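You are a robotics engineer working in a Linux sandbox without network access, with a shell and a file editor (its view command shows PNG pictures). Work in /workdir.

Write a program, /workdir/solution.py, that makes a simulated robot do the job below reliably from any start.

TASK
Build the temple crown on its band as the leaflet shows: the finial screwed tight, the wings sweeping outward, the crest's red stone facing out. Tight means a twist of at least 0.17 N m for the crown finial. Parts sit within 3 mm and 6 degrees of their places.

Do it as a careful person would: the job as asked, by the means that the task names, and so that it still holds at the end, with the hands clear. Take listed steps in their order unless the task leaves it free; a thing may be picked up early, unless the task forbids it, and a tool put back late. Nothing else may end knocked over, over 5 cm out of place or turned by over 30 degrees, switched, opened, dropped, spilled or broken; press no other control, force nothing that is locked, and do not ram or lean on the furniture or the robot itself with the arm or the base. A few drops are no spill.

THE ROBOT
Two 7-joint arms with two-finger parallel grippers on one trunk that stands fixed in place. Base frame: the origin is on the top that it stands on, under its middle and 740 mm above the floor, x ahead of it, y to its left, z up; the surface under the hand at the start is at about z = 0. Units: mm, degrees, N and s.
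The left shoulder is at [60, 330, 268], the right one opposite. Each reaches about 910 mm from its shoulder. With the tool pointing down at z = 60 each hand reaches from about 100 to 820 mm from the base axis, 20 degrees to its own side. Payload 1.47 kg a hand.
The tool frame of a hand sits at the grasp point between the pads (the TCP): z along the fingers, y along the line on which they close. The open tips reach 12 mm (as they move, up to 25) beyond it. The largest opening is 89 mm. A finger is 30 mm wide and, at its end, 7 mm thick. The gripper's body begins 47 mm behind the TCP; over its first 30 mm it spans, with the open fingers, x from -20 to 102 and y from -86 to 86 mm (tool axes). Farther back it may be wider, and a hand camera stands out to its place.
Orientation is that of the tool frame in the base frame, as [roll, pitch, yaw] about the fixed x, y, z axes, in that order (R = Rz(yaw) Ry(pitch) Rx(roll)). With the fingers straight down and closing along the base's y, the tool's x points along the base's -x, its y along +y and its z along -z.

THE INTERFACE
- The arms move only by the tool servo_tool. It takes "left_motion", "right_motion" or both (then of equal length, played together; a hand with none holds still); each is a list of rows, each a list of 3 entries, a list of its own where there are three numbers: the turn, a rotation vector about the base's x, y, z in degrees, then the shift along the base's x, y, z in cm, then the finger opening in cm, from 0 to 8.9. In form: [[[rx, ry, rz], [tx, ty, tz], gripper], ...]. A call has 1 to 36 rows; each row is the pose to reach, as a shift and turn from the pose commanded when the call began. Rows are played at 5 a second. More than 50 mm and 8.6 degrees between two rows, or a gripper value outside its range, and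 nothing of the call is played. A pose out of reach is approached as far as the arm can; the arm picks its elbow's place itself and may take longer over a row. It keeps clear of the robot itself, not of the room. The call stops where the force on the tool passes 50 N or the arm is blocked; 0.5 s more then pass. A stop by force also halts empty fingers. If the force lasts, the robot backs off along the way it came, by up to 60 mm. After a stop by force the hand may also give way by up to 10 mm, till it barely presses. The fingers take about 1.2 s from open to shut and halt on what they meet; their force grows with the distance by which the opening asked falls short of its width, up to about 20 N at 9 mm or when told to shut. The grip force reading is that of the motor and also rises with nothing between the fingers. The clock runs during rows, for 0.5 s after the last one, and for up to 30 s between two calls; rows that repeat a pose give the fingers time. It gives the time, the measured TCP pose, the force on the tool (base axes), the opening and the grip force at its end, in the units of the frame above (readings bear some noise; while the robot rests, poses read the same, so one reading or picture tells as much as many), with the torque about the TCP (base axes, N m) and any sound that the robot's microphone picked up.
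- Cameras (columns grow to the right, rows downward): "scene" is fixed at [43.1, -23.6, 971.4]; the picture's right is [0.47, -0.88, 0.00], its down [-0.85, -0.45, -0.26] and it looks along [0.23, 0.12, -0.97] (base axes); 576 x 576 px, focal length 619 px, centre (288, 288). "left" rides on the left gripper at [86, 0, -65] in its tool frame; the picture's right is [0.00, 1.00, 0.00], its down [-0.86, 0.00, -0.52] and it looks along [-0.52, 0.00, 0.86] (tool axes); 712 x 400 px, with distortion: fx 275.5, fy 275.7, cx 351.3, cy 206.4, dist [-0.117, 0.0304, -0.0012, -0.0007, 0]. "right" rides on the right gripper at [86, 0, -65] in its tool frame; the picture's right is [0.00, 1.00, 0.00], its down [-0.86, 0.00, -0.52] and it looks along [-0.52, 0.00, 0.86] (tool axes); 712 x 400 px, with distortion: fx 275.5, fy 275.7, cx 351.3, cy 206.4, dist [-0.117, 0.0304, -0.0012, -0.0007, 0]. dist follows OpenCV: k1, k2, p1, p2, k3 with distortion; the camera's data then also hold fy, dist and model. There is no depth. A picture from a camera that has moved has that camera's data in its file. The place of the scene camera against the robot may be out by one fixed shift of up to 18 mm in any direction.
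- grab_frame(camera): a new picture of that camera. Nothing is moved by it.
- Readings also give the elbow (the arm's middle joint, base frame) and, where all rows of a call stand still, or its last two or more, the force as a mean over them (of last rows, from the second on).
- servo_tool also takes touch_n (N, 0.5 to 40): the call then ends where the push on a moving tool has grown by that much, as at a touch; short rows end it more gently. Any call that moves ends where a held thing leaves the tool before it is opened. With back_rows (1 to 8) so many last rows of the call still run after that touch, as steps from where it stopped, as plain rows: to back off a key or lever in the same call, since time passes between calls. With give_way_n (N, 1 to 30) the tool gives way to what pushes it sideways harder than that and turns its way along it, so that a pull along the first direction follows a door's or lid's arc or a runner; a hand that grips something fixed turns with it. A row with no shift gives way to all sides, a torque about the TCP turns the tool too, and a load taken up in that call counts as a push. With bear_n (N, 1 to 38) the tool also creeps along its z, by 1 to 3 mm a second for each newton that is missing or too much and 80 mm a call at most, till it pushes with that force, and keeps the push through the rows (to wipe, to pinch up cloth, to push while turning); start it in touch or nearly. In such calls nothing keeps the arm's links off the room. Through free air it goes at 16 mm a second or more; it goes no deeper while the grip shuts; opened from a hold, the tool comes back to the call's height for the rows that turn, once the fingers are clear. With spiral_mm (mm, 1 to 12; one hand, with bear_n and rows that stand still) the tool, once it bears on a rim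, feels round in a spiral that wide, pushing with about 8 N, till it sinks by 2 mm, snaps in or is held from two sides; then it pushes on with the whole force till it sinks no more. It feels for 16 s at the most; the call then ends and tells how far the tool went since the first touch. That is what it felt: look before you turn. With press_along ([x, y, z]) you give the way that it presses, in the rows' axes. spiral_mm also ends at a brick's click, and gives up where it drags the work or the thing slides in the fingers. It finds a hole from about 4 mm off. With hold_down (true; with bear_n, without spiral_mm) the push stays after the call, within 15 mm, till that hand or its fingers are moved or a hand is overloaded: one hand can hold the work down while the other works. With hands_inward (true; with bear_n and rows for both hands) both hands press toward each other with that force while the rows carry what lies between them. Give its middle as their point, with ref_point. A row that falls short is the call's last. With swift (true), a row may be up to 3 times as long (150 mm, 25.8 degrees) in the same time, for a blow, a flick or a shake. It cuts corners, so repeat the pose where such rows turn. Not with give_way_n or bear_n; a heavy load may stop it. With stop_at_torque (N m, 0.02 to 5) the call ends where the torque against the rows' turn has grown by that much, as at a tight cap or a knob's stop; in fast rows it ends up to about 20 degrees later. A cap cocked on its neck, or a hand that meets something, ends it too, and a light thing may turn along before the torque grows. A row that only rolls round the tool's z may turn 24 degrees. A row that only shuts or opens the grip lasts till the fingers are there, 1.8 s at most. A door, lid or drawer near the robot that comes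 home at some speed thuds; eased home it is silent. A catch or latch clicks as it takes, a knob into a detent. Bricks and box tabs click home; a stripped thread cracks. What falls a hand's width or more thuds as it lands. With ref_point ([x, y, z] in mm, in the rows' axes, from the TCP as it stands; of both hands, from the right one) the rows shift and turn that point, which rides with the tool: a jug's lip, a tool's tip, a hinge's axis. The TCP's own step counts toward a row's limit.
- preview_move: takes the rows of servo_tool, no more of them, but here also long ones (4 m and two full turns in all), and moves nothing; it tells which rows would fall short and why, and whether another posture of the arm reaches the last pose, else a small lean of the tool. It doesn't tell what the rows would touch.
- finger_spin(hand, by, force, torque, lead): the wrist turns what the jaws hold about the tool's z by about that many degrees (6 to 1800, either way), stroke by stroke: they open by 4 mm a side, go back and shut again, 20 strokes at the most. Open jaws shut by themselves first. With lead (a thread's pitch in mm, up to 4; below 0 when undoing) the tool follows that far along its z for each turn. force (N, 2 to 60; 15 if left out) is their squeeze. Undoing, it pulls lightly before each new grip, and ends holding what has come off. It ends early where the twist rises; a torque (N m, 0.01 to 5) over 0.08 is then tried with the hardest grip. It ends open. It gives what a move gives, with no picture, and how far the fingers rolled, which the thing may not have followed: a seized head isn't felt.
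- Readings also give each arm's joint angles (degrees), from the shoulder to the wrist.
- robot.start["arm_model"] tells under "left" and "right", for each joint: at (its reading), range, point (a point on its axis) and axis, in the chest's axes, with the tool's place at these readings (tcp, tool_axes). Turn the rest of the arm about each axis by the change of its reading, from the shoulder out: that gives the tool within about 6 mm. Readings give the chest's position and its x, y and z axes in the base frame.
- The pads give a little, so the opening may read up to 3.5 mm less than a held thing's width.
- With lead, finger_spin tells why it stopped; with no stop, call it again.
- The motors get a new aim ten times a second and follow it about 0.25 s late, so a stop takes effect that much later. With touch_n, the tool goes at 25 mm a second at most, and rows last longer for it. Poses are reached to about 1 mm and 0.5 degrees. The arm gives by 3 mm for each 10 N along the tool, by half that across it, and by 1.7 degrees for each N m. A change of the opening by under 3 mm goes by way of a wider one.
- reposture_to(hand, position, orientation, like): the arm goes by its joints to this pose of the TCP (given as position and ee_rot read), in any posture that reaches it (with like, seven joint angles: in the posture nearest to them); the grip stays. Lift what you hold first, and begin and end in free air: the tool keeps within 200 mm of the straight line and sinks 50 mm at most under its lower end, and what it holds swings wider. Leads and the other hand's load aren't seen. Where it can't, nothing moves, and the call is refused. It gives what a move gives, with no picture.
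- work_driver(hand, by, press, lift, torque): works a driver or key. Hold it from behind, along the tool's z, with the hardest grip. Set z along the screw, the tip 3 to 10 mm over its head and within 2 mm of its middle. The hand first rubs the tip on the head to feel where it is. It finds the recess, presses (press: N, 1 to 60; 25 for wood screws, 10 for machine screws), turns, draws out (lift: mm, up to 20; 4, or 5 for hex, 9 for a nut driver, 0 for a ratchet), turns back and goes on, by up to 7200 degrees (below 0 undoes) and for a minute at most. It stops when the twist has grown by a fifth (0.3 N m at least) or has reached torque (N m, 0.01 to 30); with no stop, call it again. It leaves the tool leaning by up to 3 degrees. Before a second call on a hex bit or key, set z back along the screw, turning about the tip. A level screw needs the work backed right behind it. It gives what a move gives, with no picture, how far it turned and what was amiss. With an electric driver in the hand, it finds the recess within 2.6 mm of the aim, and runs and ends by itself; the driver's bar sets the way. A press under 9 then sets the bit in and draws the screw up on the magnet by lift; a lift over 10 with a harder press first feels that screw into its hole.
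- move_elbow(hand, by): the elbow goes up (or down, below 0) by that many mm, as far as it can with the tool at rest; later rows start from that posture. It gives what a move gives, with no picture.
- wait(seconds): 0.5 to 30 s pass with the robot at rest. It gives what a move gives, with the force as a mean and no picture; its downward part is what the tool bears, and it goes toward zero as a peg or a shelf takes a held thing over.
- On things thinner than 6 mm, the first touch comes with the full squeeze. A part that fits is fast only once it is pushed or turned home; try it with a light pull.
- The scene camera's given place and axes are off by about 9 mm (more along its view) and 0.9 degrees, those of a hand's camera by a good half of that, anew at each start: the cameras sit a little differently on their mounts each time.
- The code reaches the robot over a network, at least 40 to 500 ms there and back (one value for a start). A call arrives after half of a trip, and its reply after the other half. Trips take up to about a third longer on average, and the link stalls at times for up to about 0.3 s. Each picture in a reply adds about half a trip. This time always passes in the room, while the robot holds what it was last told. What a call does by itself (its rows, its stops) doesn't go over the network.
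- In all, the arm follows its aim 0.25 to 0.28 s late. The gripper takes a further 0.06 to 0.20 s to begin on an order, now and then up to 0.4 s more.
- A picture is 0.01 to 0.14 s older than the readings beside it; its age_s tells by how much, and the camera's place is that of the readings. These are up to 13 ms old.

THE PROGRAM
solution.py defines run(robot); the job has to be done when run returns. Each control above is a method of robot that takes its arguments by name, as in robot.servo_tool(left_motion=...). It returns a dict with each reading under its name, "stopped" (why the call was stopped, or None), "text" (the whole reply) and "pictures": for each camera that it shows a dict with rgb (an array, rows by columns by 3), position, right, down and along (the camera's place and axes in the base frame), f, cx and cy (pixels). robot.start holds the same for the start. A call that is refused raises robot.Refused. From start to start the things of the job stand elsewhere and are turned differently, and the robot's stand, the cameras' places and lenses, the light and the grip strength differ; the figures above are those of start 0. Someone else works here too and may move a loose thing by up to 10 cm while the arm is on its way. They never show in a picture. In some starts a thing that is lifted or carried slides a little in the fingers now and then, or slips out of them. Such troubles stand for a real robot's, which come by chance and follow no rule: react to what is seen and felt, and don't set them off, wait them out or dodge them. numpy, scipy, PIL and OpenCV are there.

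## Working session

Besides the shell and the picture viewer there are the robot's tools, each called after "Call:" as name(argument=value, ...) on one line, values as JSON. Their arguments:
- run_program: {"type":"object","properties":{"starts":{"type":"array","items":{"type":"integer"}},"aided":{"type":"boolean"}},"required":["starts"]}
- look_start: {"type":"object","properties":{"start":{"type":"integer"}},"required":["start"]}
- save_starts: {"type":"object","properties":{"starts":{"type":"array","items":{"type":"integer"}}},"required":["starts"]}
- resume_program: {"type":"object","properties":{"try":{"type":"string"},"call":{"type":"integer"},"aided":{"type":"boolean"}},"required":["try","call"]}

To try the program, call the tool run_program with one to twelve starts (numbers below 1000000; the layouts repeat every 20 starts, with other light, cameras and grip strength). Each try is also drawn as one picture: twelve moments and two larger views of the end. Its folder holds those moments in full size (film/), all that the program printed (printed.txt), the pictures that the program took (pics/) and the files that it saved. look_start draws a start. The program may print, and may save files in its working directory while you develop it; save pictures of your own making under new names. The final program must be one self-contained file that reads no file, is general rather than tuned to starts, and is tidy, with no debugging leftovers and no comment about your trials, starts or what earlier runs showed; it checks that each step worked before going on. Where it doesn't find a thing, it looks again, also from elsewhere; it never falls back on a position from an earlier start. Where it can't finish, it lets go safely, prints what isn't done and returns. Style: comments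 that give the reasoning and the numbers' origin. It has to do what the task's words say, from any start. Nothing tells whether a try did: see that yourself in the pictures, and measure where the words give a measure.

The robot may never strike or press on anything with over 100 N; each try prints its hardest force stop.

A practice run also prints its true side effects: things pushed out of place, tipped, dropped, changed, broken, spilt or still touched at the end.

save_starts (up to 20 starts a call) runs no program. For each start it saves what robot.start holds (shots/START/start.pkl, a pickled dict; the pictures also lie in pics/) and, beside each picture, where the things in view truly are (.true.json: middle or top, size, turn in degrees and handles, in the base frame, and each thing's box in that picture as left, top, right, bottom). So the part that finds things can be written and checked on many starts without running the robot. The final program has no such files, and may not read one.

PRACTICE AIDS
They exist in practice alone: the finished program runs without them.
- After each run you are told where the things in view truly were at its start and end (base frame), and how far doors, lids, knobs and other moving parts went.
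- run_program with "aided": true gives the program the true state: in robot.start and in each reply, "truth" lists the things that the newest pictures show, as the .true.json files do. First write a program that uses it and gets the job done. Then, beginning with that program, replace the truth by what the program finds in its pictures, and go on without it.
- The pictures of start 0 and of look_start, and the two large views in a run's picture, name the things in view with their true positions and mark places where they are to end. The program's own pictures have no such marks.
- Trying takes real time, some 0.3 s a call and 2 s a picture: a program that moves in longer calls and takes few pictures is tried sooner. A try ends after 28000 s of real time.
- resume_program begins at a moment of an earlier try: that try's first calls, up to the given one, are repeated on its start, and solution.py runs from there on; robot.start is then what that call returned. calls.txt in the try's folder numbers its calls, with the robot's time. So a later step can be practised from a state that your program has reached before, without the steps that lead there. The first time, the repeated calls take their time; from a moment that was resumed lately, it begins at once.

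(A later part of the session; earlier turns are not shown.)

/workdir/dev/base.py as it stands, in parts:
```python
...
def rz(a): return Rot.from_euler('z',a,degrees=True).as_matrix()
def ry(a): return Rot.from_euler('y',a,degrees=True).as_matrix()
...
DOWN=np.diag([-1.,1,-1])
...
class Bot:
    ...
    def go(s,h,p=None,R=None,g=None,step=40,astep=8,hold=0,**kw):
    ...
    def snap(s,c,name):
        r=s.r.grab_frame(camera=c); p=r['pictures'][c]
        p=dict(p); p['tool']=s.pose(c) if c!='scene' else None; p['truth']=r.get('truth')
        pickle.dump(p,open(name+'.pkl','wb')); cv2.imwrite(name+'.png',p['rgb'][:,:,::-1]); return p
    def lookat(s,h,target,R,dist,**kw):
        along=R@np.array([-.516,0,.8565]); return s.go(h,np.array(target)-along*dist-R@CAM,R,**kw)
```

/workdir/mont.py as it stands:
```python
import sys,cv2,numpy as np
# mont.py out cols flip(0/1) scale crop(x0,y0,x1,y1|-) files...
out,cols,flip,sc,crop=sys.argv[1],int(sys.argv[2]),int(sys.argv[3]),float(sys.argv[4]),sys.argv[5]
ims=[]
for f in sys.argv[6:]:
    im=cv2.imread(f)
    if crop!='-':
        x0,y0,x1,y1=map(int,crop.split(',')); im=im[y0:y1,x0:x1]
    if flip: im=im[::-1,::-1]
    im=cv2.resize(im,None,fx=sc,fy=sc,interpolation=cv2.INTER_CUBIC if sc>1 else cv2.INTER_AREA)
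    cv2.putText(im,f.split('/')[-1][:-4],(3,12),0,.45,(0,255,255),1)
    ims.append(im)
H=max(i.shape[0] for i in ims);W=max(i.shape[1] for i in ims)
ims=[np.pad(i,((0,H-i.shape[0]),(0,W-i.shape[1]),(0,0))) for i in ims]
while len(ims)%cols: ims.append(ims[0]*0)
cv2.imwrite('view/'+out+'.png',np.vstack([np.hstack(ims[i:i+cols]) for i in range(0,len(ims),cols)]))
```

View /workdir/view/a.png

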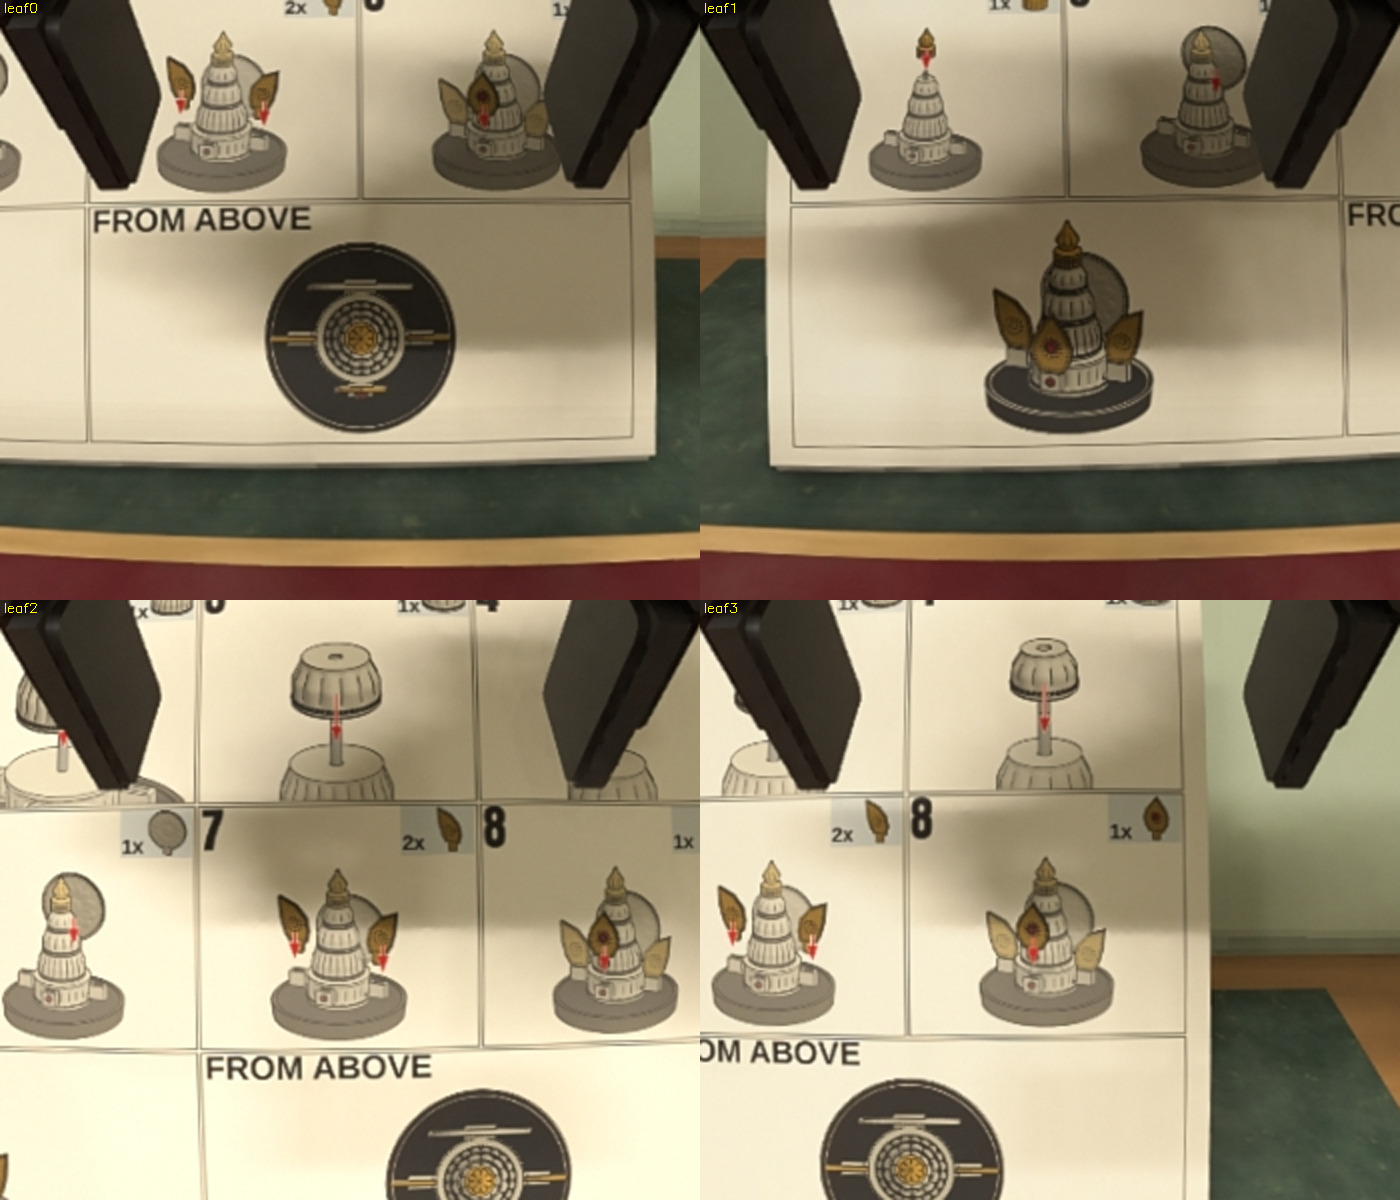

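View /workdir/view/b.png

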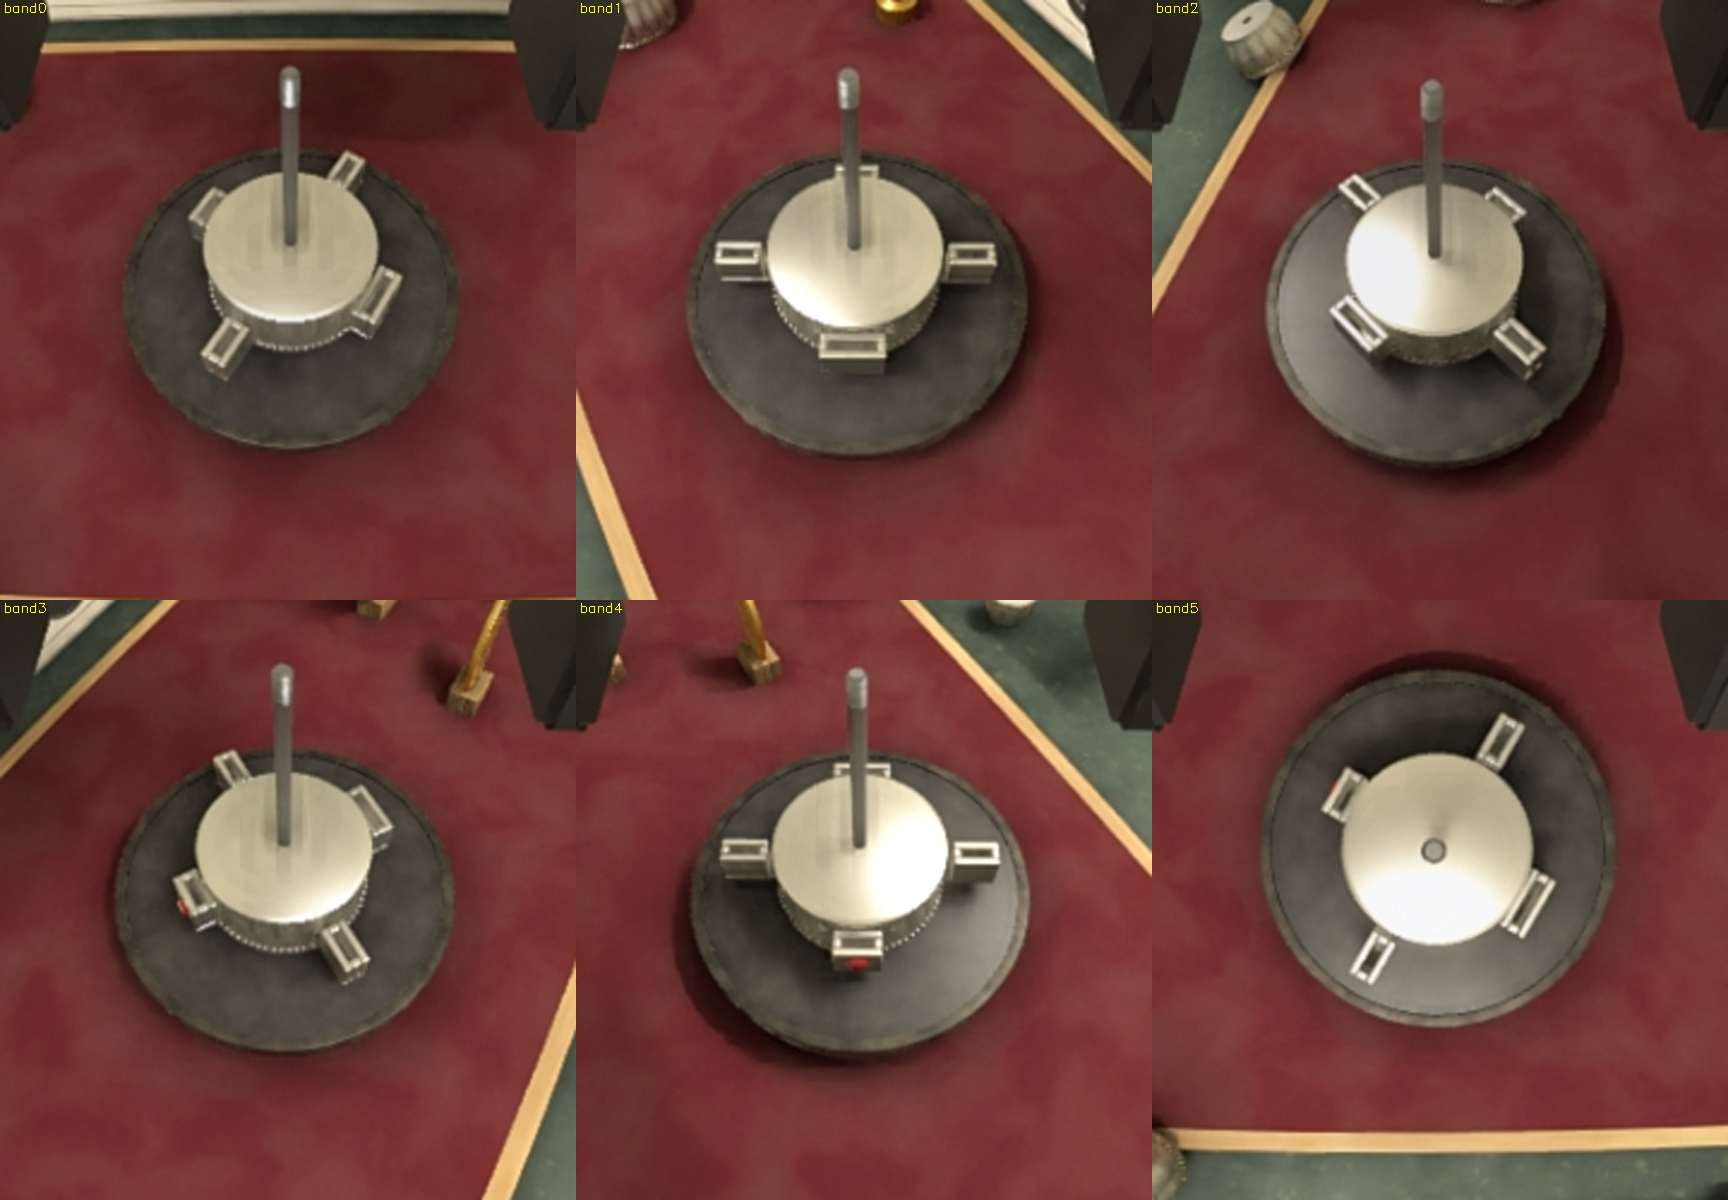

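View /workdir/view/c.png

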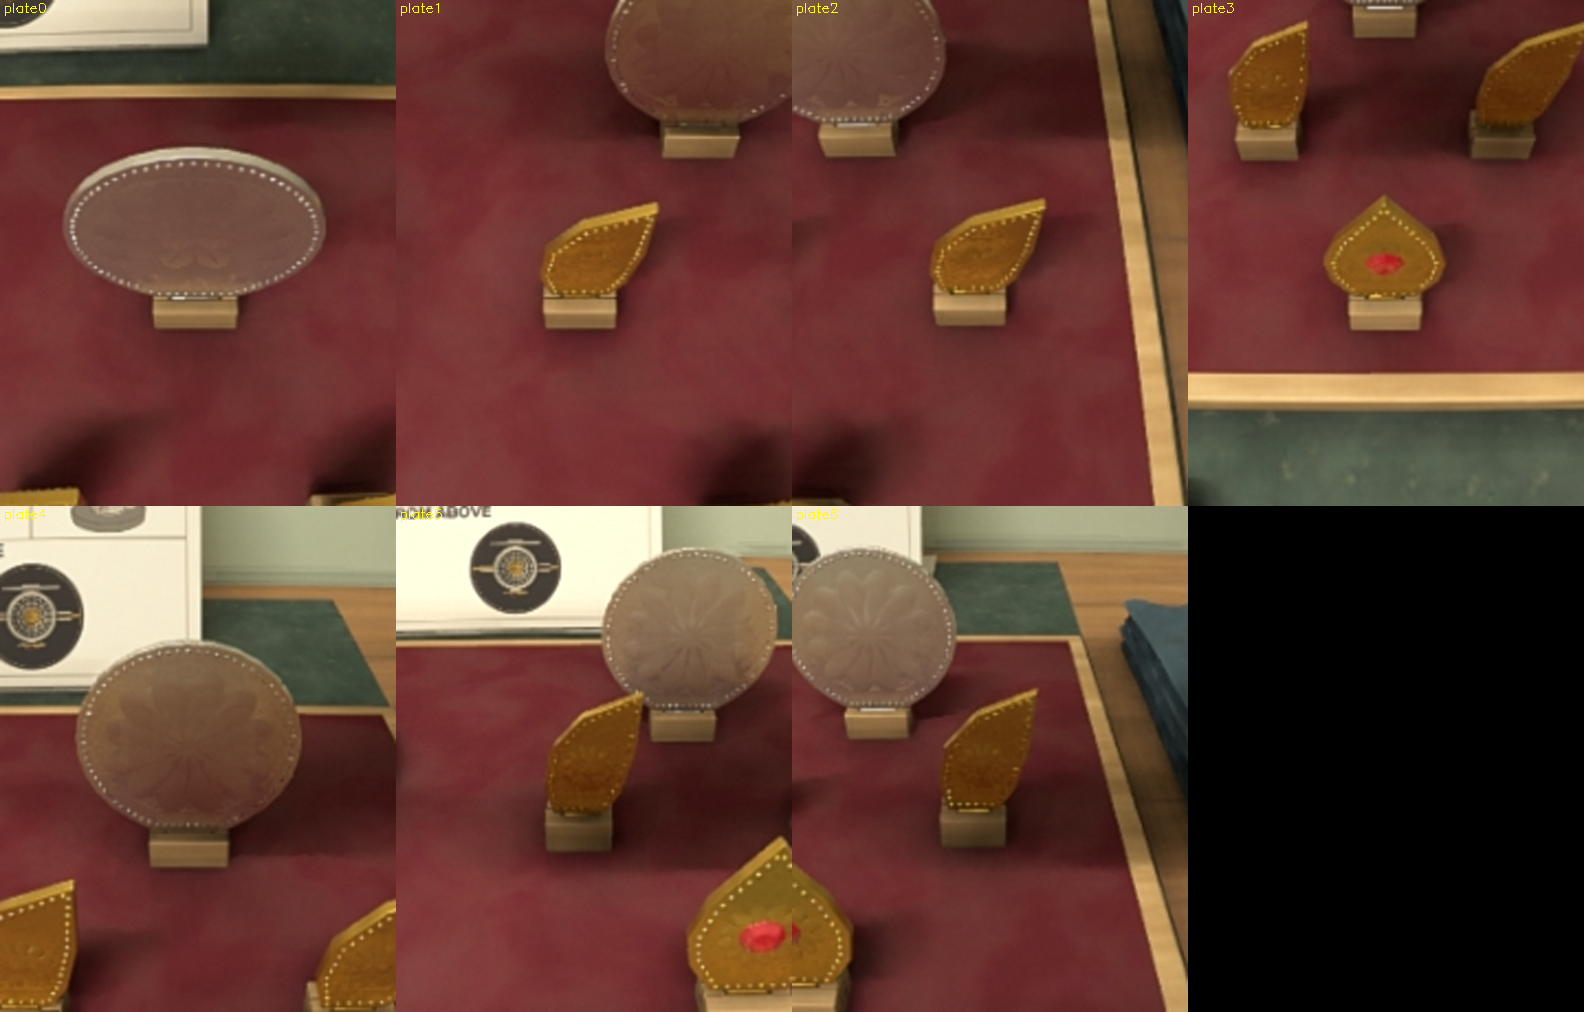

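View /workdir/view/d.png

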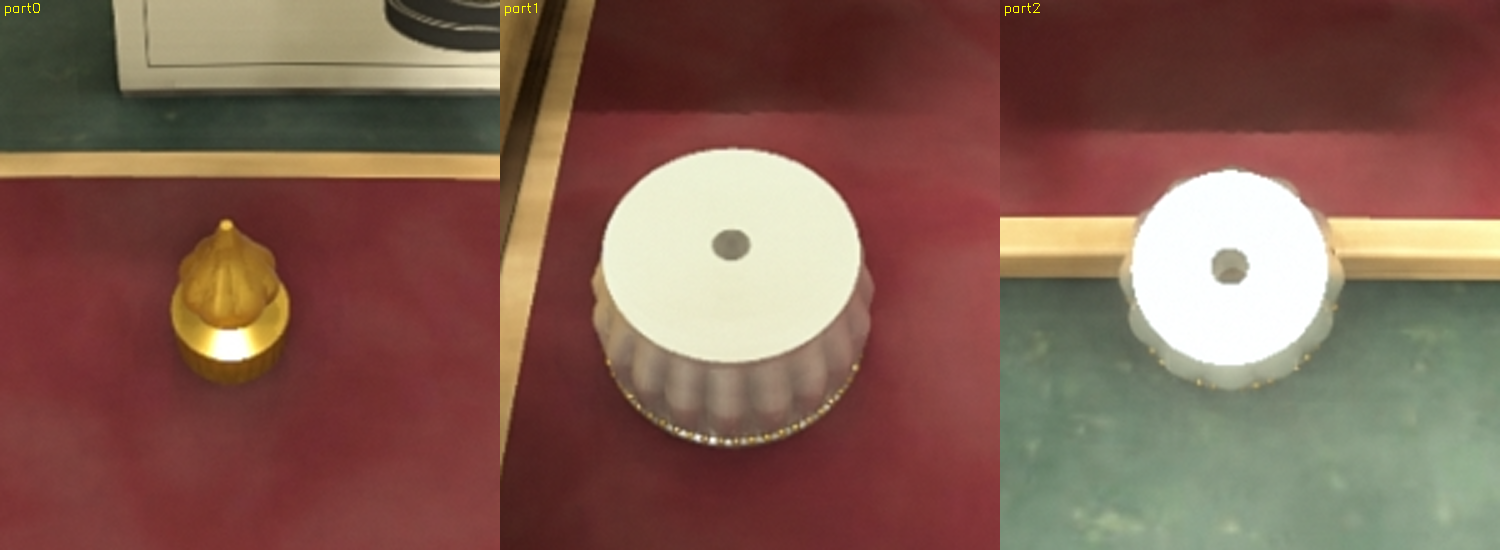

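View /workdir/runs/004_start0/film.png

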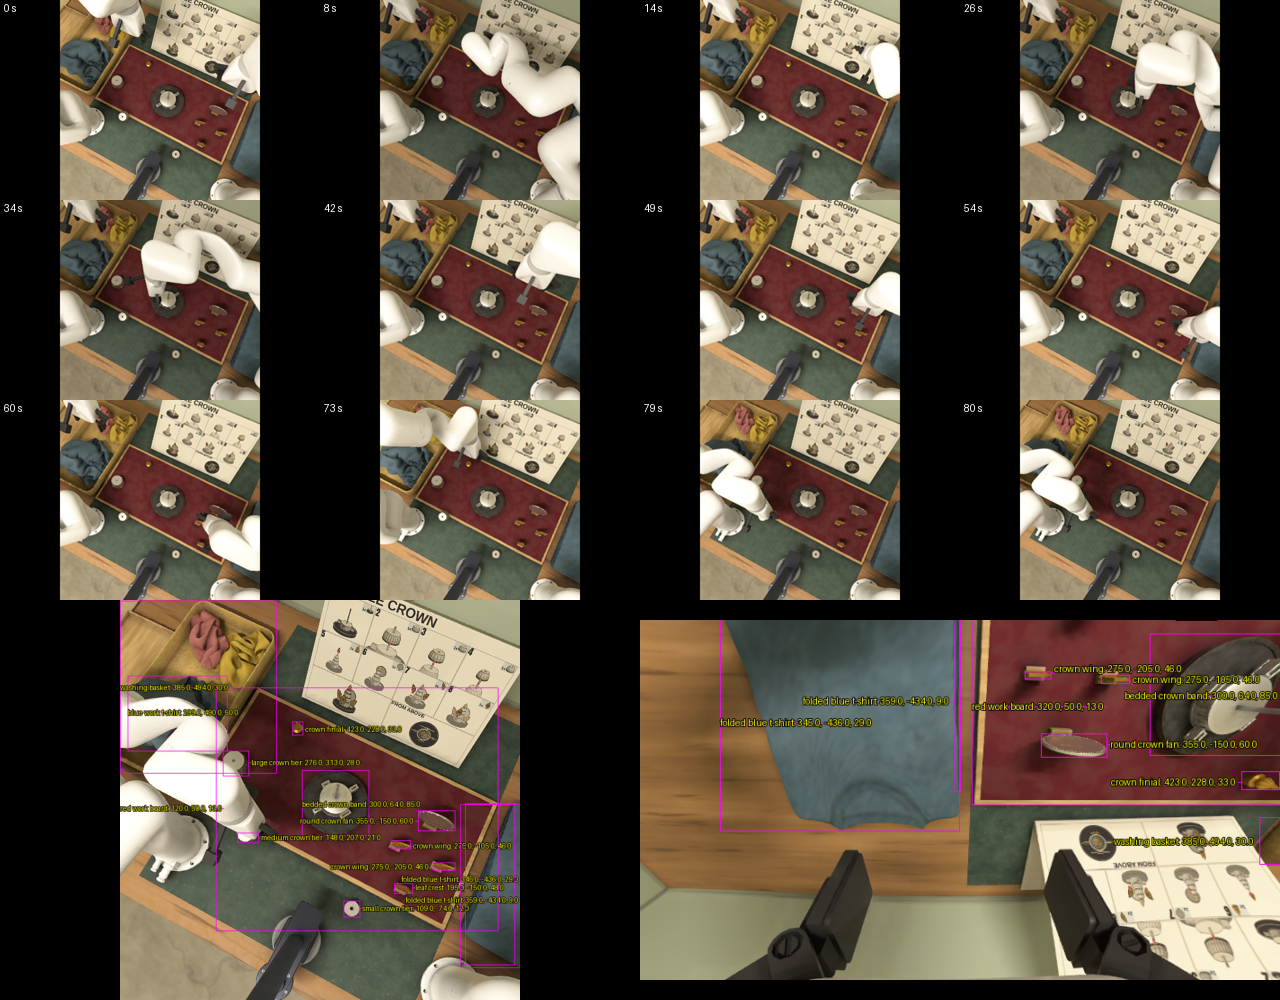

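```bash
cd /workdir; cat > dev/chk.py <<'E'
import pickle,numpy as np
from scipy.spatial.transform import Rotation as Rot
np.set_printoptions(precision=3,suppress=True,linewidth=200)
for s in range(20):
    d=pickle.load(open(f'shots/{s}/start.pkl','rb'))
    for h in ('left','right'):
        p=d['pictures'][h]; R=Rot.from_euler('xyz',d[h+'_ee_rot'],degrees=True).as_matrix()
        print(s,h[0],p['rgb'].shape[:2],p['f'],p.get('fy'),p['cx'],p['cy'],p.get('dist'),p.get('model'),(R.T@(p['position']-d[h+'_position'])).round(1),R.T@p['along'],p['rgb'].mean((0,1)).round(),d[h+'_joint angles'])
E
python3 dev/chk.py; python3 mont.py a 4 1 0.6 - shots/{1,2,3,4,5,6,7,8,10,11,13,14,15,16,17,18}/pics/000_right.png
```

```text
0 l (400, 712) 275.5 275.7 351.3 206.4 [-0.117  0.03  -0.001 -0.001  0.   ] radial [ 86.3   0.6 -63.7] [-0.516  0.002  0.857] [134. 116.  93.] [34.4, -30.8, -17.3, 130.9, -8.9, 78.9, -158.8]
0 r (400, 712) 275.5 275.7 351.3 206.4 [-0.117  0.03  -0.001 -0.001  0.   ] radial [ 85.6   0.1 -64.6] [-0.516  0.003  0.857] [130. 110.  90.] [49.3, -21.3, -13.2, 123.5, -4.9, 77.4, -142.0]
1 l (400, 712) 275.5 275.7 351.3 206.4 [-0.117  0.03  -0.001 -0.001  0.   ] radial [ 86.   -0.6 -63.9] [-0.518 -0.     0.856] [115. 102.  87.] [48.1, -15.3, -9.7, 111.6, -2.6, 83.5, -141.0]
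1 r (400, 712) 275.5 275.7 351.3 206.4 [-0.117  0.03  -0.001 -0.001  0.   ] radial [ 87.    0.1 -64.9] [-0.518 -0.002  0.855] [111.  95.  80.] [74.0, -43.6, -41.3, 124.6, -27.1, 90.9, -139.0]
2 l (400, 712) 275.5 275.7 351.3 206.4 [-0.117  0.03  -0.001 -0.001  0.   ] radial [ 85.9   0.1 -64. ] [-0.515  0.     0.857] [124. 103.  86.] [60.4, -19.9, -20.9, 113.1, -7.0, 85.6, -138.8]
2 r (400, 712) 275.5 275.7 351.3 206.4 [-0.117  0.03  -0.001 -0.001  0.   ] radial [ 85.9  -0.6 -64.6] [-0.515  0.     0.857] [123. 104.  93.] [80.0, -31.5, -50.0, 128.8, -24.6, 74.1, -138.3]
3 l (400, 712) 275.5 275.7 351.3 206.4 [-0.117  0.03  -0.001 -0.001  0.   ] radial [ 86.6   0.  -64.1] [-0.516 -0.     0.857] [117. 103.  89.] [76.2, -22.4, -64.3, 118.0, -21.0, 73.1, -160.0]
3 r (400, 712) 275.5 275.7 351.3 206.4 [-0.117  0.03  -0.001 -0.001  0.   ] radial [ 85.7   0.3 -64.4] [-0.515 -0.001  0.857] [115.  99.  85.] [54.7, -9.9, -25.2, 116.0, -4.4, 73.0, -148.9]
4 l (400, 712) 275.5 275.7 351.3 206.4 [-0.117  0.03  -0.001 -0.001  0.   ] radial [ 86.3  -0.4 -63.5] [-0.517 -0.     0.856] [118. 100.  80.] [26.6, 4.6, 10.9, 95.8, -0.9, 79.6, -142.4]
4 r (400, 712) 275.5 275.7 351.3 206.4 [-0.117  0.03  -0.001 -0.001  0.   ] radial [ 87.4   0.4 -64.2] [-0.518  0.     0.856] [118.  96.  82.] [72.6, -44.7, -43.4, 131.4, -29.0, 85.0, -138.6]
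5 l (400, 712) 275.5 275.7 351.3 206.4 [-0.117  0.03  -0.001 -0.001  0.   ] radial [ 86.3  -0.4 -63.9] [-0.517 -0.     0.856] [130. 109.  90.] [36.8, -14.1, 0.5, 120.0, 0.1, 74.1, -142.7]
5 r (400, 712) 275.5 275.7 351.3 206.4 [-0.117  0.03  -0.001 -0.001  0.   ] radial [ 87.1   0.3 -64.7] [-0.517 -0.001  0.856] [101.  90.  79.] [70.1, -30.1, -58.9, 121.3, -26.2, 76.9, -158.6]
6 l (400, 712) 275.5 275.7 351.3 206.4 [-0.117  0.03  -0.001 -0.001  0.   ] radial [ 86.1   0.1 -64.2] [-0.517 -0.002  0.856] [113.  95.  80.] [35.9, -11.0, 3.3, 115.0, 0.7, 75.8, -141.1]
6 r (400, 712) 275.5 275.7 351.3 206.4 [-0.117  0.03  -0.001 -0.001  0.   ] radial [ 86.7  -0.5 -64.7] [-0.517 -0.001  0.856] [129. 115.  95.] [-101.1, -20.5, 41.4, 123.1, 13.9, 73.2, 114.3]
7 l (400, 712) 275.5 275.7 351.3 206.4 [-0.117  0.03  -0.001 -0.001  0.   ] radial [ 86.1  -0.4 -63.8] [-0.518  0.001  0.856] [125. 105.  84.] [27.5, -7.0, 1.2, 115.2, 0.1, 71.9, -151.4]
7 r (400, 712) 275.5 275.7 351.3 206.4 [-0.117  0.03  -0.001 -0.001  0.   ] radial [ 87.   -0.6 -64.4] [-0.518 -0.001  0.855] [116. 101.  88.] [77.4, -37.4, -46.0, 126.7, -26.3, 82.1, -138.1]
8 l (400, 712) 275.5 275.7 351.3 206.4 [-0.117  0.03  -0.001 -0.001  0.   ] radial [ 86.6  -0.4 -64. ] [-0.517 -0.001  0.856] [99. 86. 75.] [37.3, -22.3, -15.4, 121.5, -5.9, 80.1, -156.0]
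8 r (400, 712) 275.5 275.7 351.3 206.4 [-0.117  0.03  -0.001 -0.001  0.   ] radial [ 87.   -0.1 -64.7] [-0.516 -0.     0.856] [110.  97.  90.] [59.2, -26.5, -21.6, 121.0, -9.5, 83.9, -139.4]
9 l (400, 712) 275.5 275.7 351.3 206.4 [-0.117  0.03  -0.001 -0.001  0.   ] radial [ 86.    0.6 -63.6] [-0.517 -0.001  0.856] [132. 113.  97.] [39.9, -10.9, -13.0, 121.4, -2.6, 69.3, -151.9]
9 r (400, 712) 275.5 275.7 351.3 206.4 [-0.117  0.03  -0.001 -0.001  0.   ] radial [ 85.5  -0.3 -64.5] [-0.518 -0.002  0.856] [119. 106.  92.] [61.2, -33.9, -24.4, 126.1, -13.3, 85.4, -138.3]
10 l (400, 712) 275.5 275.7 351.3 206.4 [-0.117  0.03  -0.001 -0.001  0.   ] radial [ 86.2  -0.3 -64. ] [-0.516  0.001  0.857] [141. 117.  96.] [37.3, -21.8, -16.6, 131.4, -6.5, 69.6, -155.9]
10 r (400, 712) 275.5 275.7 351.3 206.4 [-0.117  0.03  -0.001 -0.001  0.   ] radial [ 87.1   0.2 -64.3] [-0.516  0.     0.857] [100.  83.  70.] [62.2, -27.3, -24.6, 125.7, -11.2, 79.6, -137.9]
11 l (400, 712) 275.5 275.7 351.3 206.4 [-0.117  0.03  -0.001 -0.001  0.   ] radial [ 86.5  -0.3 -64. ] [-0.517  0.001  0.856] [119.  98.  85.] [41.9, -18.3, 4.6, 111.7, 1.5, 86.5, -133.8]
11 r (400, 712) 275.5 275.7 351.3 206.4 [-0.117  0.03  -0.001 -0.001  0.   ] radial [ 86.8   0.4 -64.6] [-0.518  0.     0.856] [119. 101.  87.] [73.9, -42.3, -42.6, 126.9, -27.2, 87.3, -138.9]
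12 l (400, 712) 275.5 275.7 351.3 206.4 [-0.117  0.03  -0.001 -0.001  0.   ] radial [ 86.8   0.2 -63.5] [-0.518  0.     0.855] [135. 118. 107.] [27.4, -6.9, 1.3, 114.8, 0.2, 72.2, -151.3]
12 r (400, 712) 275.5 275.7 351.3 206.4 [-0.117  0.03  -0.001 -0.001  0.   ] radial [ 85.9  -0.6 -64.7] [-0.518 -0.     0.855] [126. 111. 105.] [60.8, -35.1, -24.1, 126.1, -13.6, 86.7, -138.5]
13 l (400, 712) 275.5 275.7 351.3 206.4 [-0.117  0.03  -0.001 -0.001  0.   ] radial [ 86.4   0.2 -63.9] [-0.517  0.001  0.856] [147. 125. 107.] [39.8, -11.0, -13.1, 122.5, -2.7, 68.3, -152.1]
13 r (400, 712) 275.5 275.7 351.3 206.4 [-0.117  0.03  -0.001 -0.001  0.   ] radial [ 85.8   0.5 -64.8] [-0.517  0.001  0.856] [110.  99.  90.] [60.9, -34.7, -24.2, 126.4, -13.5, 85.9, -138.4]
14 l (400, 712) 275.5 275.7 351.3 206.4 [-0.117  0.03  -0.001 -0.001  0.   ] radial [ 86.    0.  -63.8] [-0.517 -0.001  0.856] [133. 110.  88.] [40.1, -11.6, -13.1, 118.6, -2.7, 72.8, -151.9]
14 r (400, 712) 275.5 275.7 351.3 206.4 [-0.117  0.03  -0.001 -0.001  0.   ] radial [ 86.3  -0.8 -64.5] [-0.518 -0.001  0.855] [135. 115. 102.] [78.1, -35.5, -48.5, 130.1, -26.5, 76.6, -138.0]
15 l (400, 712) 275.5 275.7 351.3 206.4 [-0.117  0.03  -0.001 -0.001  0.   ] radial [ 86.5  -0.7 -63.9] [-0.517 -0.001  0.856] [142. 114.  97.] [32.5, -9.0, 7.4, 117.6, 1.2, 71.3, -140.5]
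15 r (400, 712) 275.5 275.7 351.3 206.4 [-0.117  0.03  -0.001 -0.001  0.   ] radial [ 86.7   0.3 -64.5] [-0.517 -0.001  0.856] [141. 121. 109.] [61.1, -39.6, -24.6, 127.8, -15.4, 89.3, -138.1]
16 l (400, 712) 275.5 275.7 351.3 206.4 [-0.117  0.03  -0.001 -0.001  0.   ] radial [ 85.9  -0.1 -64.1] [-0.518  0.001  0.856] [136. 119. 102.] [15.2, 3.0, 14.8, 101.1, -0.8, 76.0, -149.9]
16 r (400, 712) 275.5 275.7 351.3 206.4 [-0.117  0.03  -0.001 -0.001  0.   ] radial [ 86.9  -0.5 -64.4] [-0.517  0.001  0.856] [105. 100.  89.] [-57.4, -25.2, 45.3, 124.2, 18.3, 74.9, 160.1]
17 l (400, 712) 275.5 275.7 351.3 206.4 [-0.117  0.03  -0.001 -0.001  0.   ] radial [ 86.    0.  -64.1] [-0.518  0.001  0.856] [112.  97.  77.] [24.4, 7.2, 15.2, 93.2, -1.9, 79.9, -140.1]
17 r (400, 712) 275.5 275.7 351.3 206.4 [-0.117  0.03  -0.001 -0.001  0.   ] radial [ 87.1  -0.4 -64.6] [-0.518  0.001  0.856] [113.  92.  73.] [-68.5, -23.7, 35.5, 123.2, 13.9, 76.9, 141.4]
18 l (400, 712) 275.5 275.7 351.3 206.4 [-0.117  0.03  -0.001 -0.001  0.   ] radial [ 86.1  -0.2 -64. ] [-0.516  0.001  0.856] [132. 111.  92.] [39.2, -14.9, -14.3, 123.6, -3.9, 70.9, -153.4]
18 r (400, 712) 275.5 275.7 351.3 206.4 [-0.117  0.03  -0.001 -0.001  0.   ] radial [ 86.7  -0.7 -64.5] [-0.517  0.001  0.856] [128. 114.  99.] [82.4, -24.7, -51.0, 124.4, -19.9, 72.7, -139.8]
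19 l (400, 712) 275.5 275.7 351.3 206.4 [-0.117  0.03  -0.001 -0.001  0.   ] radial [ 86.   -0.1 -64. ] [-0.517  0.001  0.856] [104.  86.  71.] [40.0, -11.8, -1.0, 111.7, -0.2, 80.1, -141.0]
19 r (400, 712) 275.5 275.7 351.3 206.4 [-0.117  0.03  -0.001 -0.001  0.   ] radial [ 86.2  -0.5 -64.6] [-0.517  0.     0.856] [111.  99.  84.] [-102.5, -20.3, 39.5, 121.2, 13.2, 75.2, 111.8]
```

View /workdir/view/a.png

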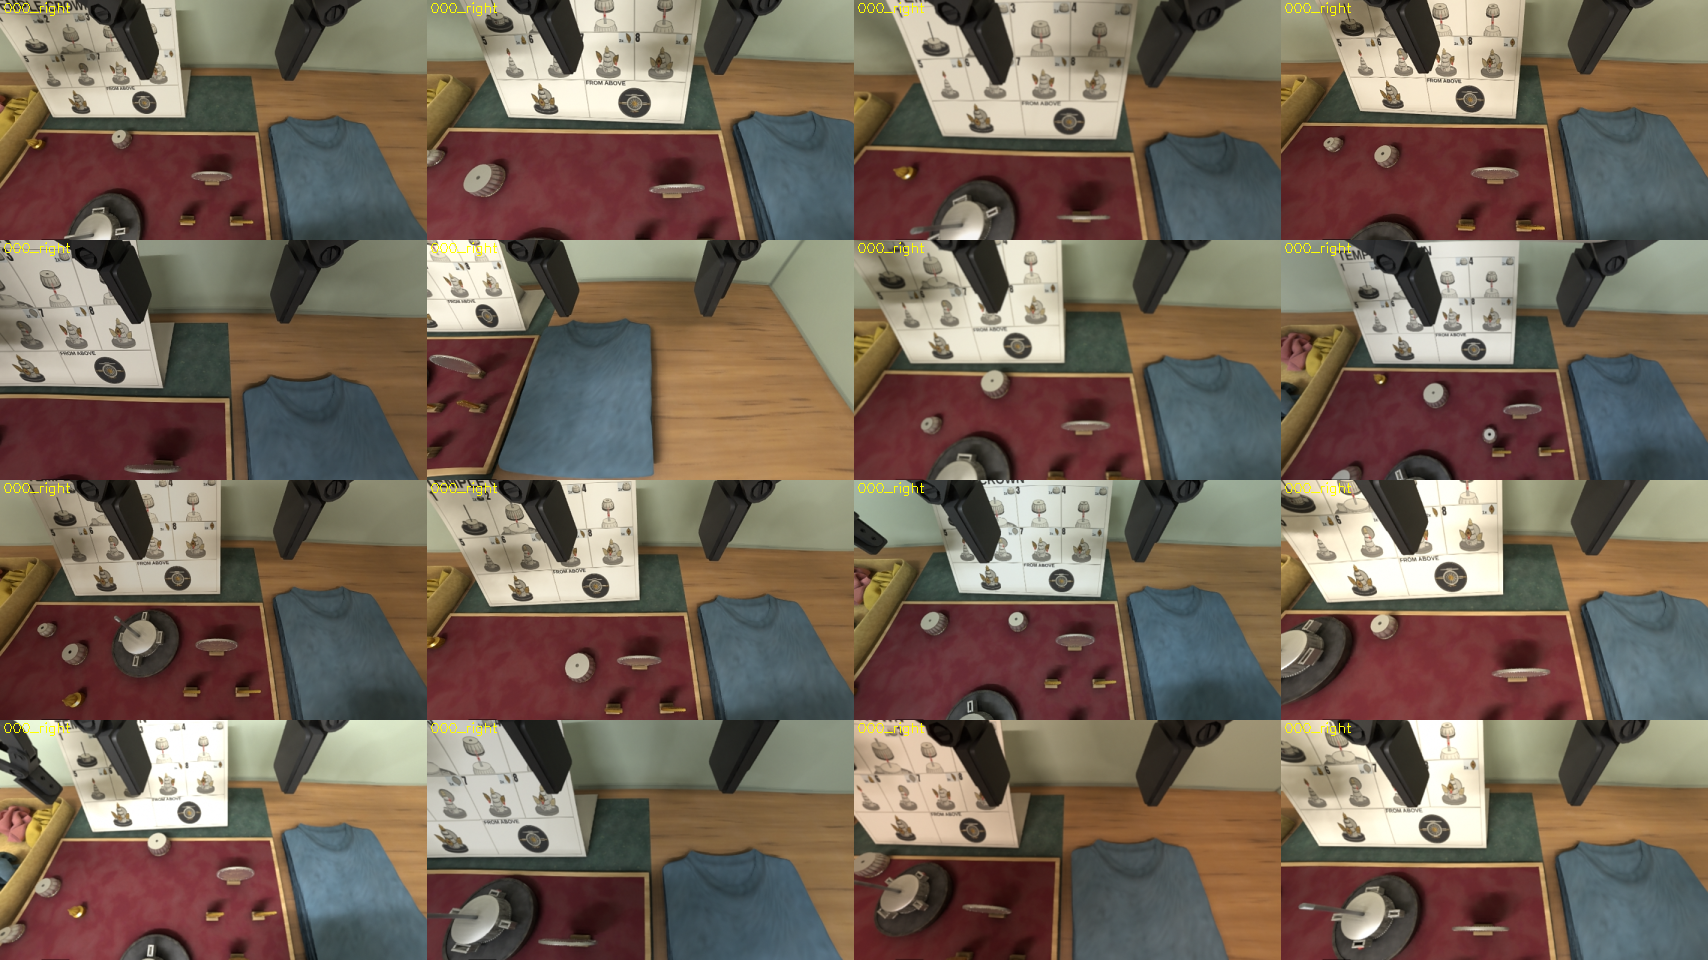

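```bash
cd /workdir; cat > dev/ba.py <<'E'
import pickle,numpy as np,cv2,glob,sys
from scipy.spatial.transform import Rotation as Rot
from scipy.optimize import least_squares
np.set_printoptions(precision=3,suppress=True,linewidth=200)
fs=sorted(glob.glob('runs/003_start0/leaf*.pkl'))+sorted(glob.glob('runs/004_start0/leaf*.pkl'))+sorted(glob.glob('runs/004_start0/band*.pkl'))+sorted(glob.glob('runs/004_start0/plate*.pkl'))
for f in fs:
    p=pickle.load(open(f,'rb')); t,R=p['tool']
    C=np.array([p['right'],p['down'],p['along']]).T
    print(f[5:],(R.T@(p['position']-t)).round(2),Rot.from_matrix(R.T@C).as_euler('xyz',degrees=True),p['age_s'],t)
E
python3 dev/ba.py
```

```text
003_start0/leaf0.pkl [ 86.73  -0.32 -63.51] [-31.27    0.255  89.935] 0.028 [534.1 -51.  259.8]
003_start0/leaf1.pkl [ 85.85   0.35 -64.18] [-31.051   0.055  90.06 ] 0.035 [533.8  51.2 256.8]
003_start0/leaf2.pkl [ 86.22  -0.18 -64.05] [-31.14    0.296  89.912] 0.029 [535.9 149.4 257.3]
003_start0/leaf3.pkl [ 86.43   0.05 -64.25] [-30.89    0.16   89.888] 0.046 [495.5 150.6 178.9]
003_start0/leaf4.pkl [ 85.87   0.17 -63.91] [-31.036   0.078  90.001] 0.044 [497.8  49.5 177.7]
003_start0/leaf5.pkl [ 85.17  -0.64 -64.63] [-30.998   0.002  90.07 ] 0.031 [493.2 -49.9 179. ]
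003_start0/leaf6.pkl [ 86.15  -0.05 -64.49] [-30.897   0.136  89.929] 0.024 [452.9 -49.1 131. ]
003_start0/leaf7.pkl [ 86.26  -0.16 -64.43] [-31.151   0.291  89.955] 0.049 [448.2 130.8 123.9]
004_start0/leaf0.pkl [ 85.71  -0.13 -64.4 ] [-31.072   0.15   90.017] 0.049 [489.1 -44.4 137. ]
004_start0/leaf1.pkl [ 85.6   -0.12 -64.3 ] [-31.089   0.148  90.027] 0.05 [487.8 160.3 135. ]
004_start0/leaf2.pkl [ 85.61  -0.29 -64.32] [-31.067   0.148  90.047] 0.044 [535.   -0.9 212.7]
004_start0/leaf3.pkl [ 85.66   0.1  -64.24] [-31.087   0.111  89.976] 0.046 [532.8 -99.2 209.9]
004_start0/band0.pkl [ 85.23  -0.14 -64.4 ] [-31.092   0.13   89.906] 0.031 [250.1  66.  218.8]
004_start0/band1.pkl [ 85.9   -0.52 -64.3 ] [-31.243   0.076  89.949] 0.027 [278.8  22.  216.7]
004_start0/band2.pkl [ 86.79  -0.72 -64.65] [-31.272   0.014  89.903] 0.026 [312.4  21.4 218.7]
004_start0/band3.pkl [ 85.95   0.92 -64.65] [-30.947  -0.021  89.975] 0.036 [275.7 106.1 216.5]
004_start0/band4.pkl [ 86.47   0.63 -64.8 ] [-31.087  -0.082  89.888] 0.039 [323.6 105.7 217.5]
004_start0/band5.pkl [ 86.12   0.12 -64.99] [-31.122   0.073  89.91 ] 0.046 [339.3  64.3 198.6]
004_start0/plate0.pkl [ 85.71   0.15 -64.35] [-31.092   0.135  89.955] 0.036 [ 342.2 -149.6  154.3]
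004_start0/plate1.pkl [ 85.31  -0.05 -64.35] [-31.11    0.146  89.96 ] 0.048 [ 266.9 -103.3  143. ]
004_start0/plate2.pkl [ 85.4    0.09 -64.6 ] [-31.079   0.09   89.992] 0.05 [ 265.1 -205.9  143.4]
004_start0/plate3.pkl [ 85.47  -0.1  -64.7 ] [-31.031   0.107  89.915] 0.026 [ 187.  -148.6  143.1]
004_start0/plate4.pkl [ 85.84  -0.03 -63.92] [-31.1     0.164  89.995] 0.049 [ 282.2 -151.2  158.1]
004_start0/plate5.pkl [ 85.63  -0.1  -64.46] [-31.015   0.109  89.995] 0.022 [ 202.4 -104.5  146.7]
004_start0/plate6.pkl [ 85.82   0.03 -64.11] [-31.122   0.161  90.03 ] 0.031 [ 200.8 -204.7  147.6]
```

```bash
cd /workdir; cat > dev/e3.py <<'E'
def run(robot):
    b=Bot(robot)
    for h,sg in (('right',-1),('left',1)):
        o='left' if h=='right' else 'right'
        b.go(o,[350,-sg*400,330],DOWN)
        k=0
        for yaw,tilt,t,d in [(0,0,[420,50,12],350),(0,31,[420,50,12],350),(0,-15,[520,50,60],320),(0,0,[450,-50,12],260),(0,0,[450,150,12],260),(40,0,[430,50,12],330),(-40,0,[430,50,12],330),(-80,0,[400,50,12],330),(-80,31,[400,50,12],330),(-130,10,[380,50,12],330),(-180,10,[330,50,12],330),(-90,10,[300,50,12],290),(0,31,[300,50,12],290)]:
            R=rz(yaw)@ry(tilt)@DOWN
            b.lookat(h,t,R,d,hold=4); b.snap(h,f'{h}{k:02d}');k+=1
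            print(b.last[h+'_joint angles'],b.last[h+'_elbow'])
        b.go(h,[350,sg*200,330],DOWN)
    print(robot.preview_move(right_motion=[[[0,0,0],[0,10,-10],8.9],[[0,0,-90],[0,10,-10],8.9]]))
E
cat dev/base.py dev/e3.py > solution.py
```

```text
(no output)
```

Call:
run_program(starts=[0])

```text
start 0: the program ran to its end; ended at 99 s after 57 calls; force stops 0; side effects: none; picture: runs/005_start0/film.png
truly, at the start (base frame, mm): bedded crown band middle [300.0, 64.0, 85.0], turned 149.0 degrees; large crown tier middle [276.0, 313.0, 28.0], turned 8.0 degrees; medium crown tier middle [148.0, 207.0, 21.0], turned -132.0 degrees; small crown tier middle [109.0, -74.0, 12.0], turned -55.0 degrees; round crown fan middle [355.0, -150.0, 60.0], turned -90.0 degrees; leaf crest middle [195.0, -150.0, 48.0], turned -90.0 degrees; crown wing middle [275.0, -105.0, 46.0], turned -90.0 degrees; crown wing middle [275.0, -205.0, 46.0], turned -90.0 degrees; crown finial middle [423.0, 228.0, 33.0], turned 144.0 degrees; red work board middle [320.0, 50.0, 13.0], turned -90.0 degrees; blue work t-shirt middle [299.0, 490.0, 50.0]; crown leaflet middle [610.0, 56.0, 133.0], turned -89.0 degrees; yellow polishing cloth middle [541.0, 441.0, 20.0]; washing basket middle [385.0, 494.0, 30.0], turned -90.0 degrees; folded blue t-shirt middle [345.0, -436.0, 29.0], turned -90.0 degrees; pink polishing cloth middle [539.0, 544.0, 27.0]
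truly, at the end (base frame, mm): bedded crown band middle [300.0, 64.0, 85.0], turned 149.0 degrees; large crown tier middle [276.0, 313.0, 28.0], turned 8.0 degrees; medium crown tier middle [148.0, 207.0, 21.0], turned -132.0 degrees; small crown tier middle [109.0, -74.0, 12.0], turned -55.0 degrees; round crown fan middle [355.0, -150.0, 60.0], turned -90.0 degrees; leaf crest middle [195.0, -150.0, 48.0], turned -90.0 degrees; crown wing middle [275.0, -105.0, 46.0], turned -90.0 degrees; crown wing middle [275.0, -205.0, 46.0], turned -90.0 degrees; crown finial middle [423.0, 228.0, 33.0], turned 144.0 degrees; folded blue t-shirt middle [345.0, -436.0, 29.0], turned -90.0 degrees; folded blue t-shirt middle [359.0, -434.0, 9.0], turned -91.0 degrees; red work board middle [320.0, 50.0, 13.0], turned -90.0 degrees; crown leaflet middle [610.0, 56.0, 133.0], turned -89.0 degrees; blue work t-shirt middle [299.0, 490.0, 50.0]; washing basket middle [385.0, 494.0, 30.0], turned -90.0 degrees; yellow polishing cloth middle [541.0, 441.0, 20.0]
t 57.5
[55.9, -16.6, -8.7, 130.9, -2.7, 65.6, -131.3] [50.1, 361.4, 564.8]
go left [459.8  50.  262. ] -> [460.8  51.3 262.6] err [1.  1.3 0.6] 0.14 F [0.6, -0.1, 1.0] w 88.9 None t 60.7
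[40.9, 27.9, -19.1, 75.1, 20.8, 107.3, -157.3] [209.0, 228.0, 502.6]
go left [389.5  50.  241.5] -> [388.6  47.7 241.2] err [-0.9 -2.3 -0.3] 0.1 F [-0.4, 0.6, 0.2] w 88.9 None t 64.1
[55.1, -15.2, -9.3, 133.6, -16.8, 51.9, -124.7] [51.9, 357.6, 561.9]
go left [401.8 -50.  169.7] -> [402.2 -48.5 168.9] err [ 0.4  1.5 -0.8] 0.35 F [0.4, 0.1, -0.5] w 88.9 None t 67.2
[56.0, 11.4, -8.6, 113.1, 2.1, 55.9, -133.5] [125.7, 242.5, 544.6]
go left [401.8 150.  169.7] -> [398.6 148.9 170.7] err [-3.2 -1.1  1. ] 0.14 F [-0.4, 0.4, 0.4] w 88.9 None t 70.5
[50.2, -13.1, -21.5, 139.8, -5.9, 52.5, -147.1] [62.1, 355.9, 561.8]
go left [365.4  -4.2 229.6] -> [367.9  -2.6 231.4] err [2.5 1.6 1.8] 0.51 F [-0.2, 0.2, -0.8] w 88.9 None t 73.8
[54.6, -3.2, -7.1, 120.0, -0.8, 63.1, -92.5] [87.1, 304.3, 563.8]
go left [365.4 104.2 229.6] -> [365.  103.2 227.2] err [-0.4 -1.  -2.4] 0.46 F [0.6, -0.1, 0.1] w 88.9 None t 78.1
[65.6, -19.2, -26.4, 134.5, -9.7, 63.1, -174.7] [60.1, 388.8, 560.0]
go left [385.4 133.  229.6] -> [385.9 133.6 230.1] err [0.5 0.6 0.5] 0.45 F [-0.3, 0.2, 1.0] w 88.9 None t 81.7
[131.2, -81.5, -59.4, 127.1, -63.7, 108.5, -175.3] [282.1, 513.4, 341.2]
go left [406.9  10.8 242. ] -> [405.9  20.7 239.6] err [-1.   9.9 -2.4] 2.92 F [-0.2, -0.3, 0.3] w 88.9 None t 84.7
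[175.1, -60.8, -84.7, 85.4, -58.8, 124.9, -175.7] [317.1, 297.7, 416.3]
go left [409.1  84.6 241. ] -> [403.4  33.6 240.4] err [ -5.7 -51.   -0.6] 43.91 F [0.0, 0.3, 0.0] w 88.9 None t 87.4
[175.4, -80.1, -64.9, 91.4, -75.1, 139.3, -175.1] [346.9, 303.2, 340.1]
go left [375.2  50.  241. ] -> [403.4  33.7 240.2] err [ 28.2 -16.3  -0.8] 91.92 F [-0.6, -0.5, 0.1] w 88.9 None t 89.0
[175.4, -80.1, -64.9, 91.6, -75.2, 139.3, -175.5] [345.6, 303.4, 341.4]
go left [300.   80.8 203.6] -> [298.9  80.3 203.1] err [-1.1 -0.5 -0.5] 0.22 F [0.2, 0.2, 0.0] w 88.9 None t 91.8
[158.1, -96.4, -55.9, 128.1, -68.4, 129.7, -158.6] [349.9, 400.9, 261.5]
go left [339.9  50.  202. ] -> [340.5  51.  202.1] err [0.6 1.  0.1] 0.2 F [-1.0, -0.6, 0.1] w 88.9 None t 96.5
[151.7, -91.0, -68.4, 107.7, -50.8, 112.9, -87.1] [341.7, 425.8, 281.4]
go left [350 200 330] -> [348.5 200.2 329.5] err [-1.5  0.2 -0.5] 0.22 F [0.8, -0.7, -0.5] w 88.9 None t 98.9
{'stopped': None, 'text': 'every row is in reach', 'every row is in reach': '', 'pictures': {}}
```

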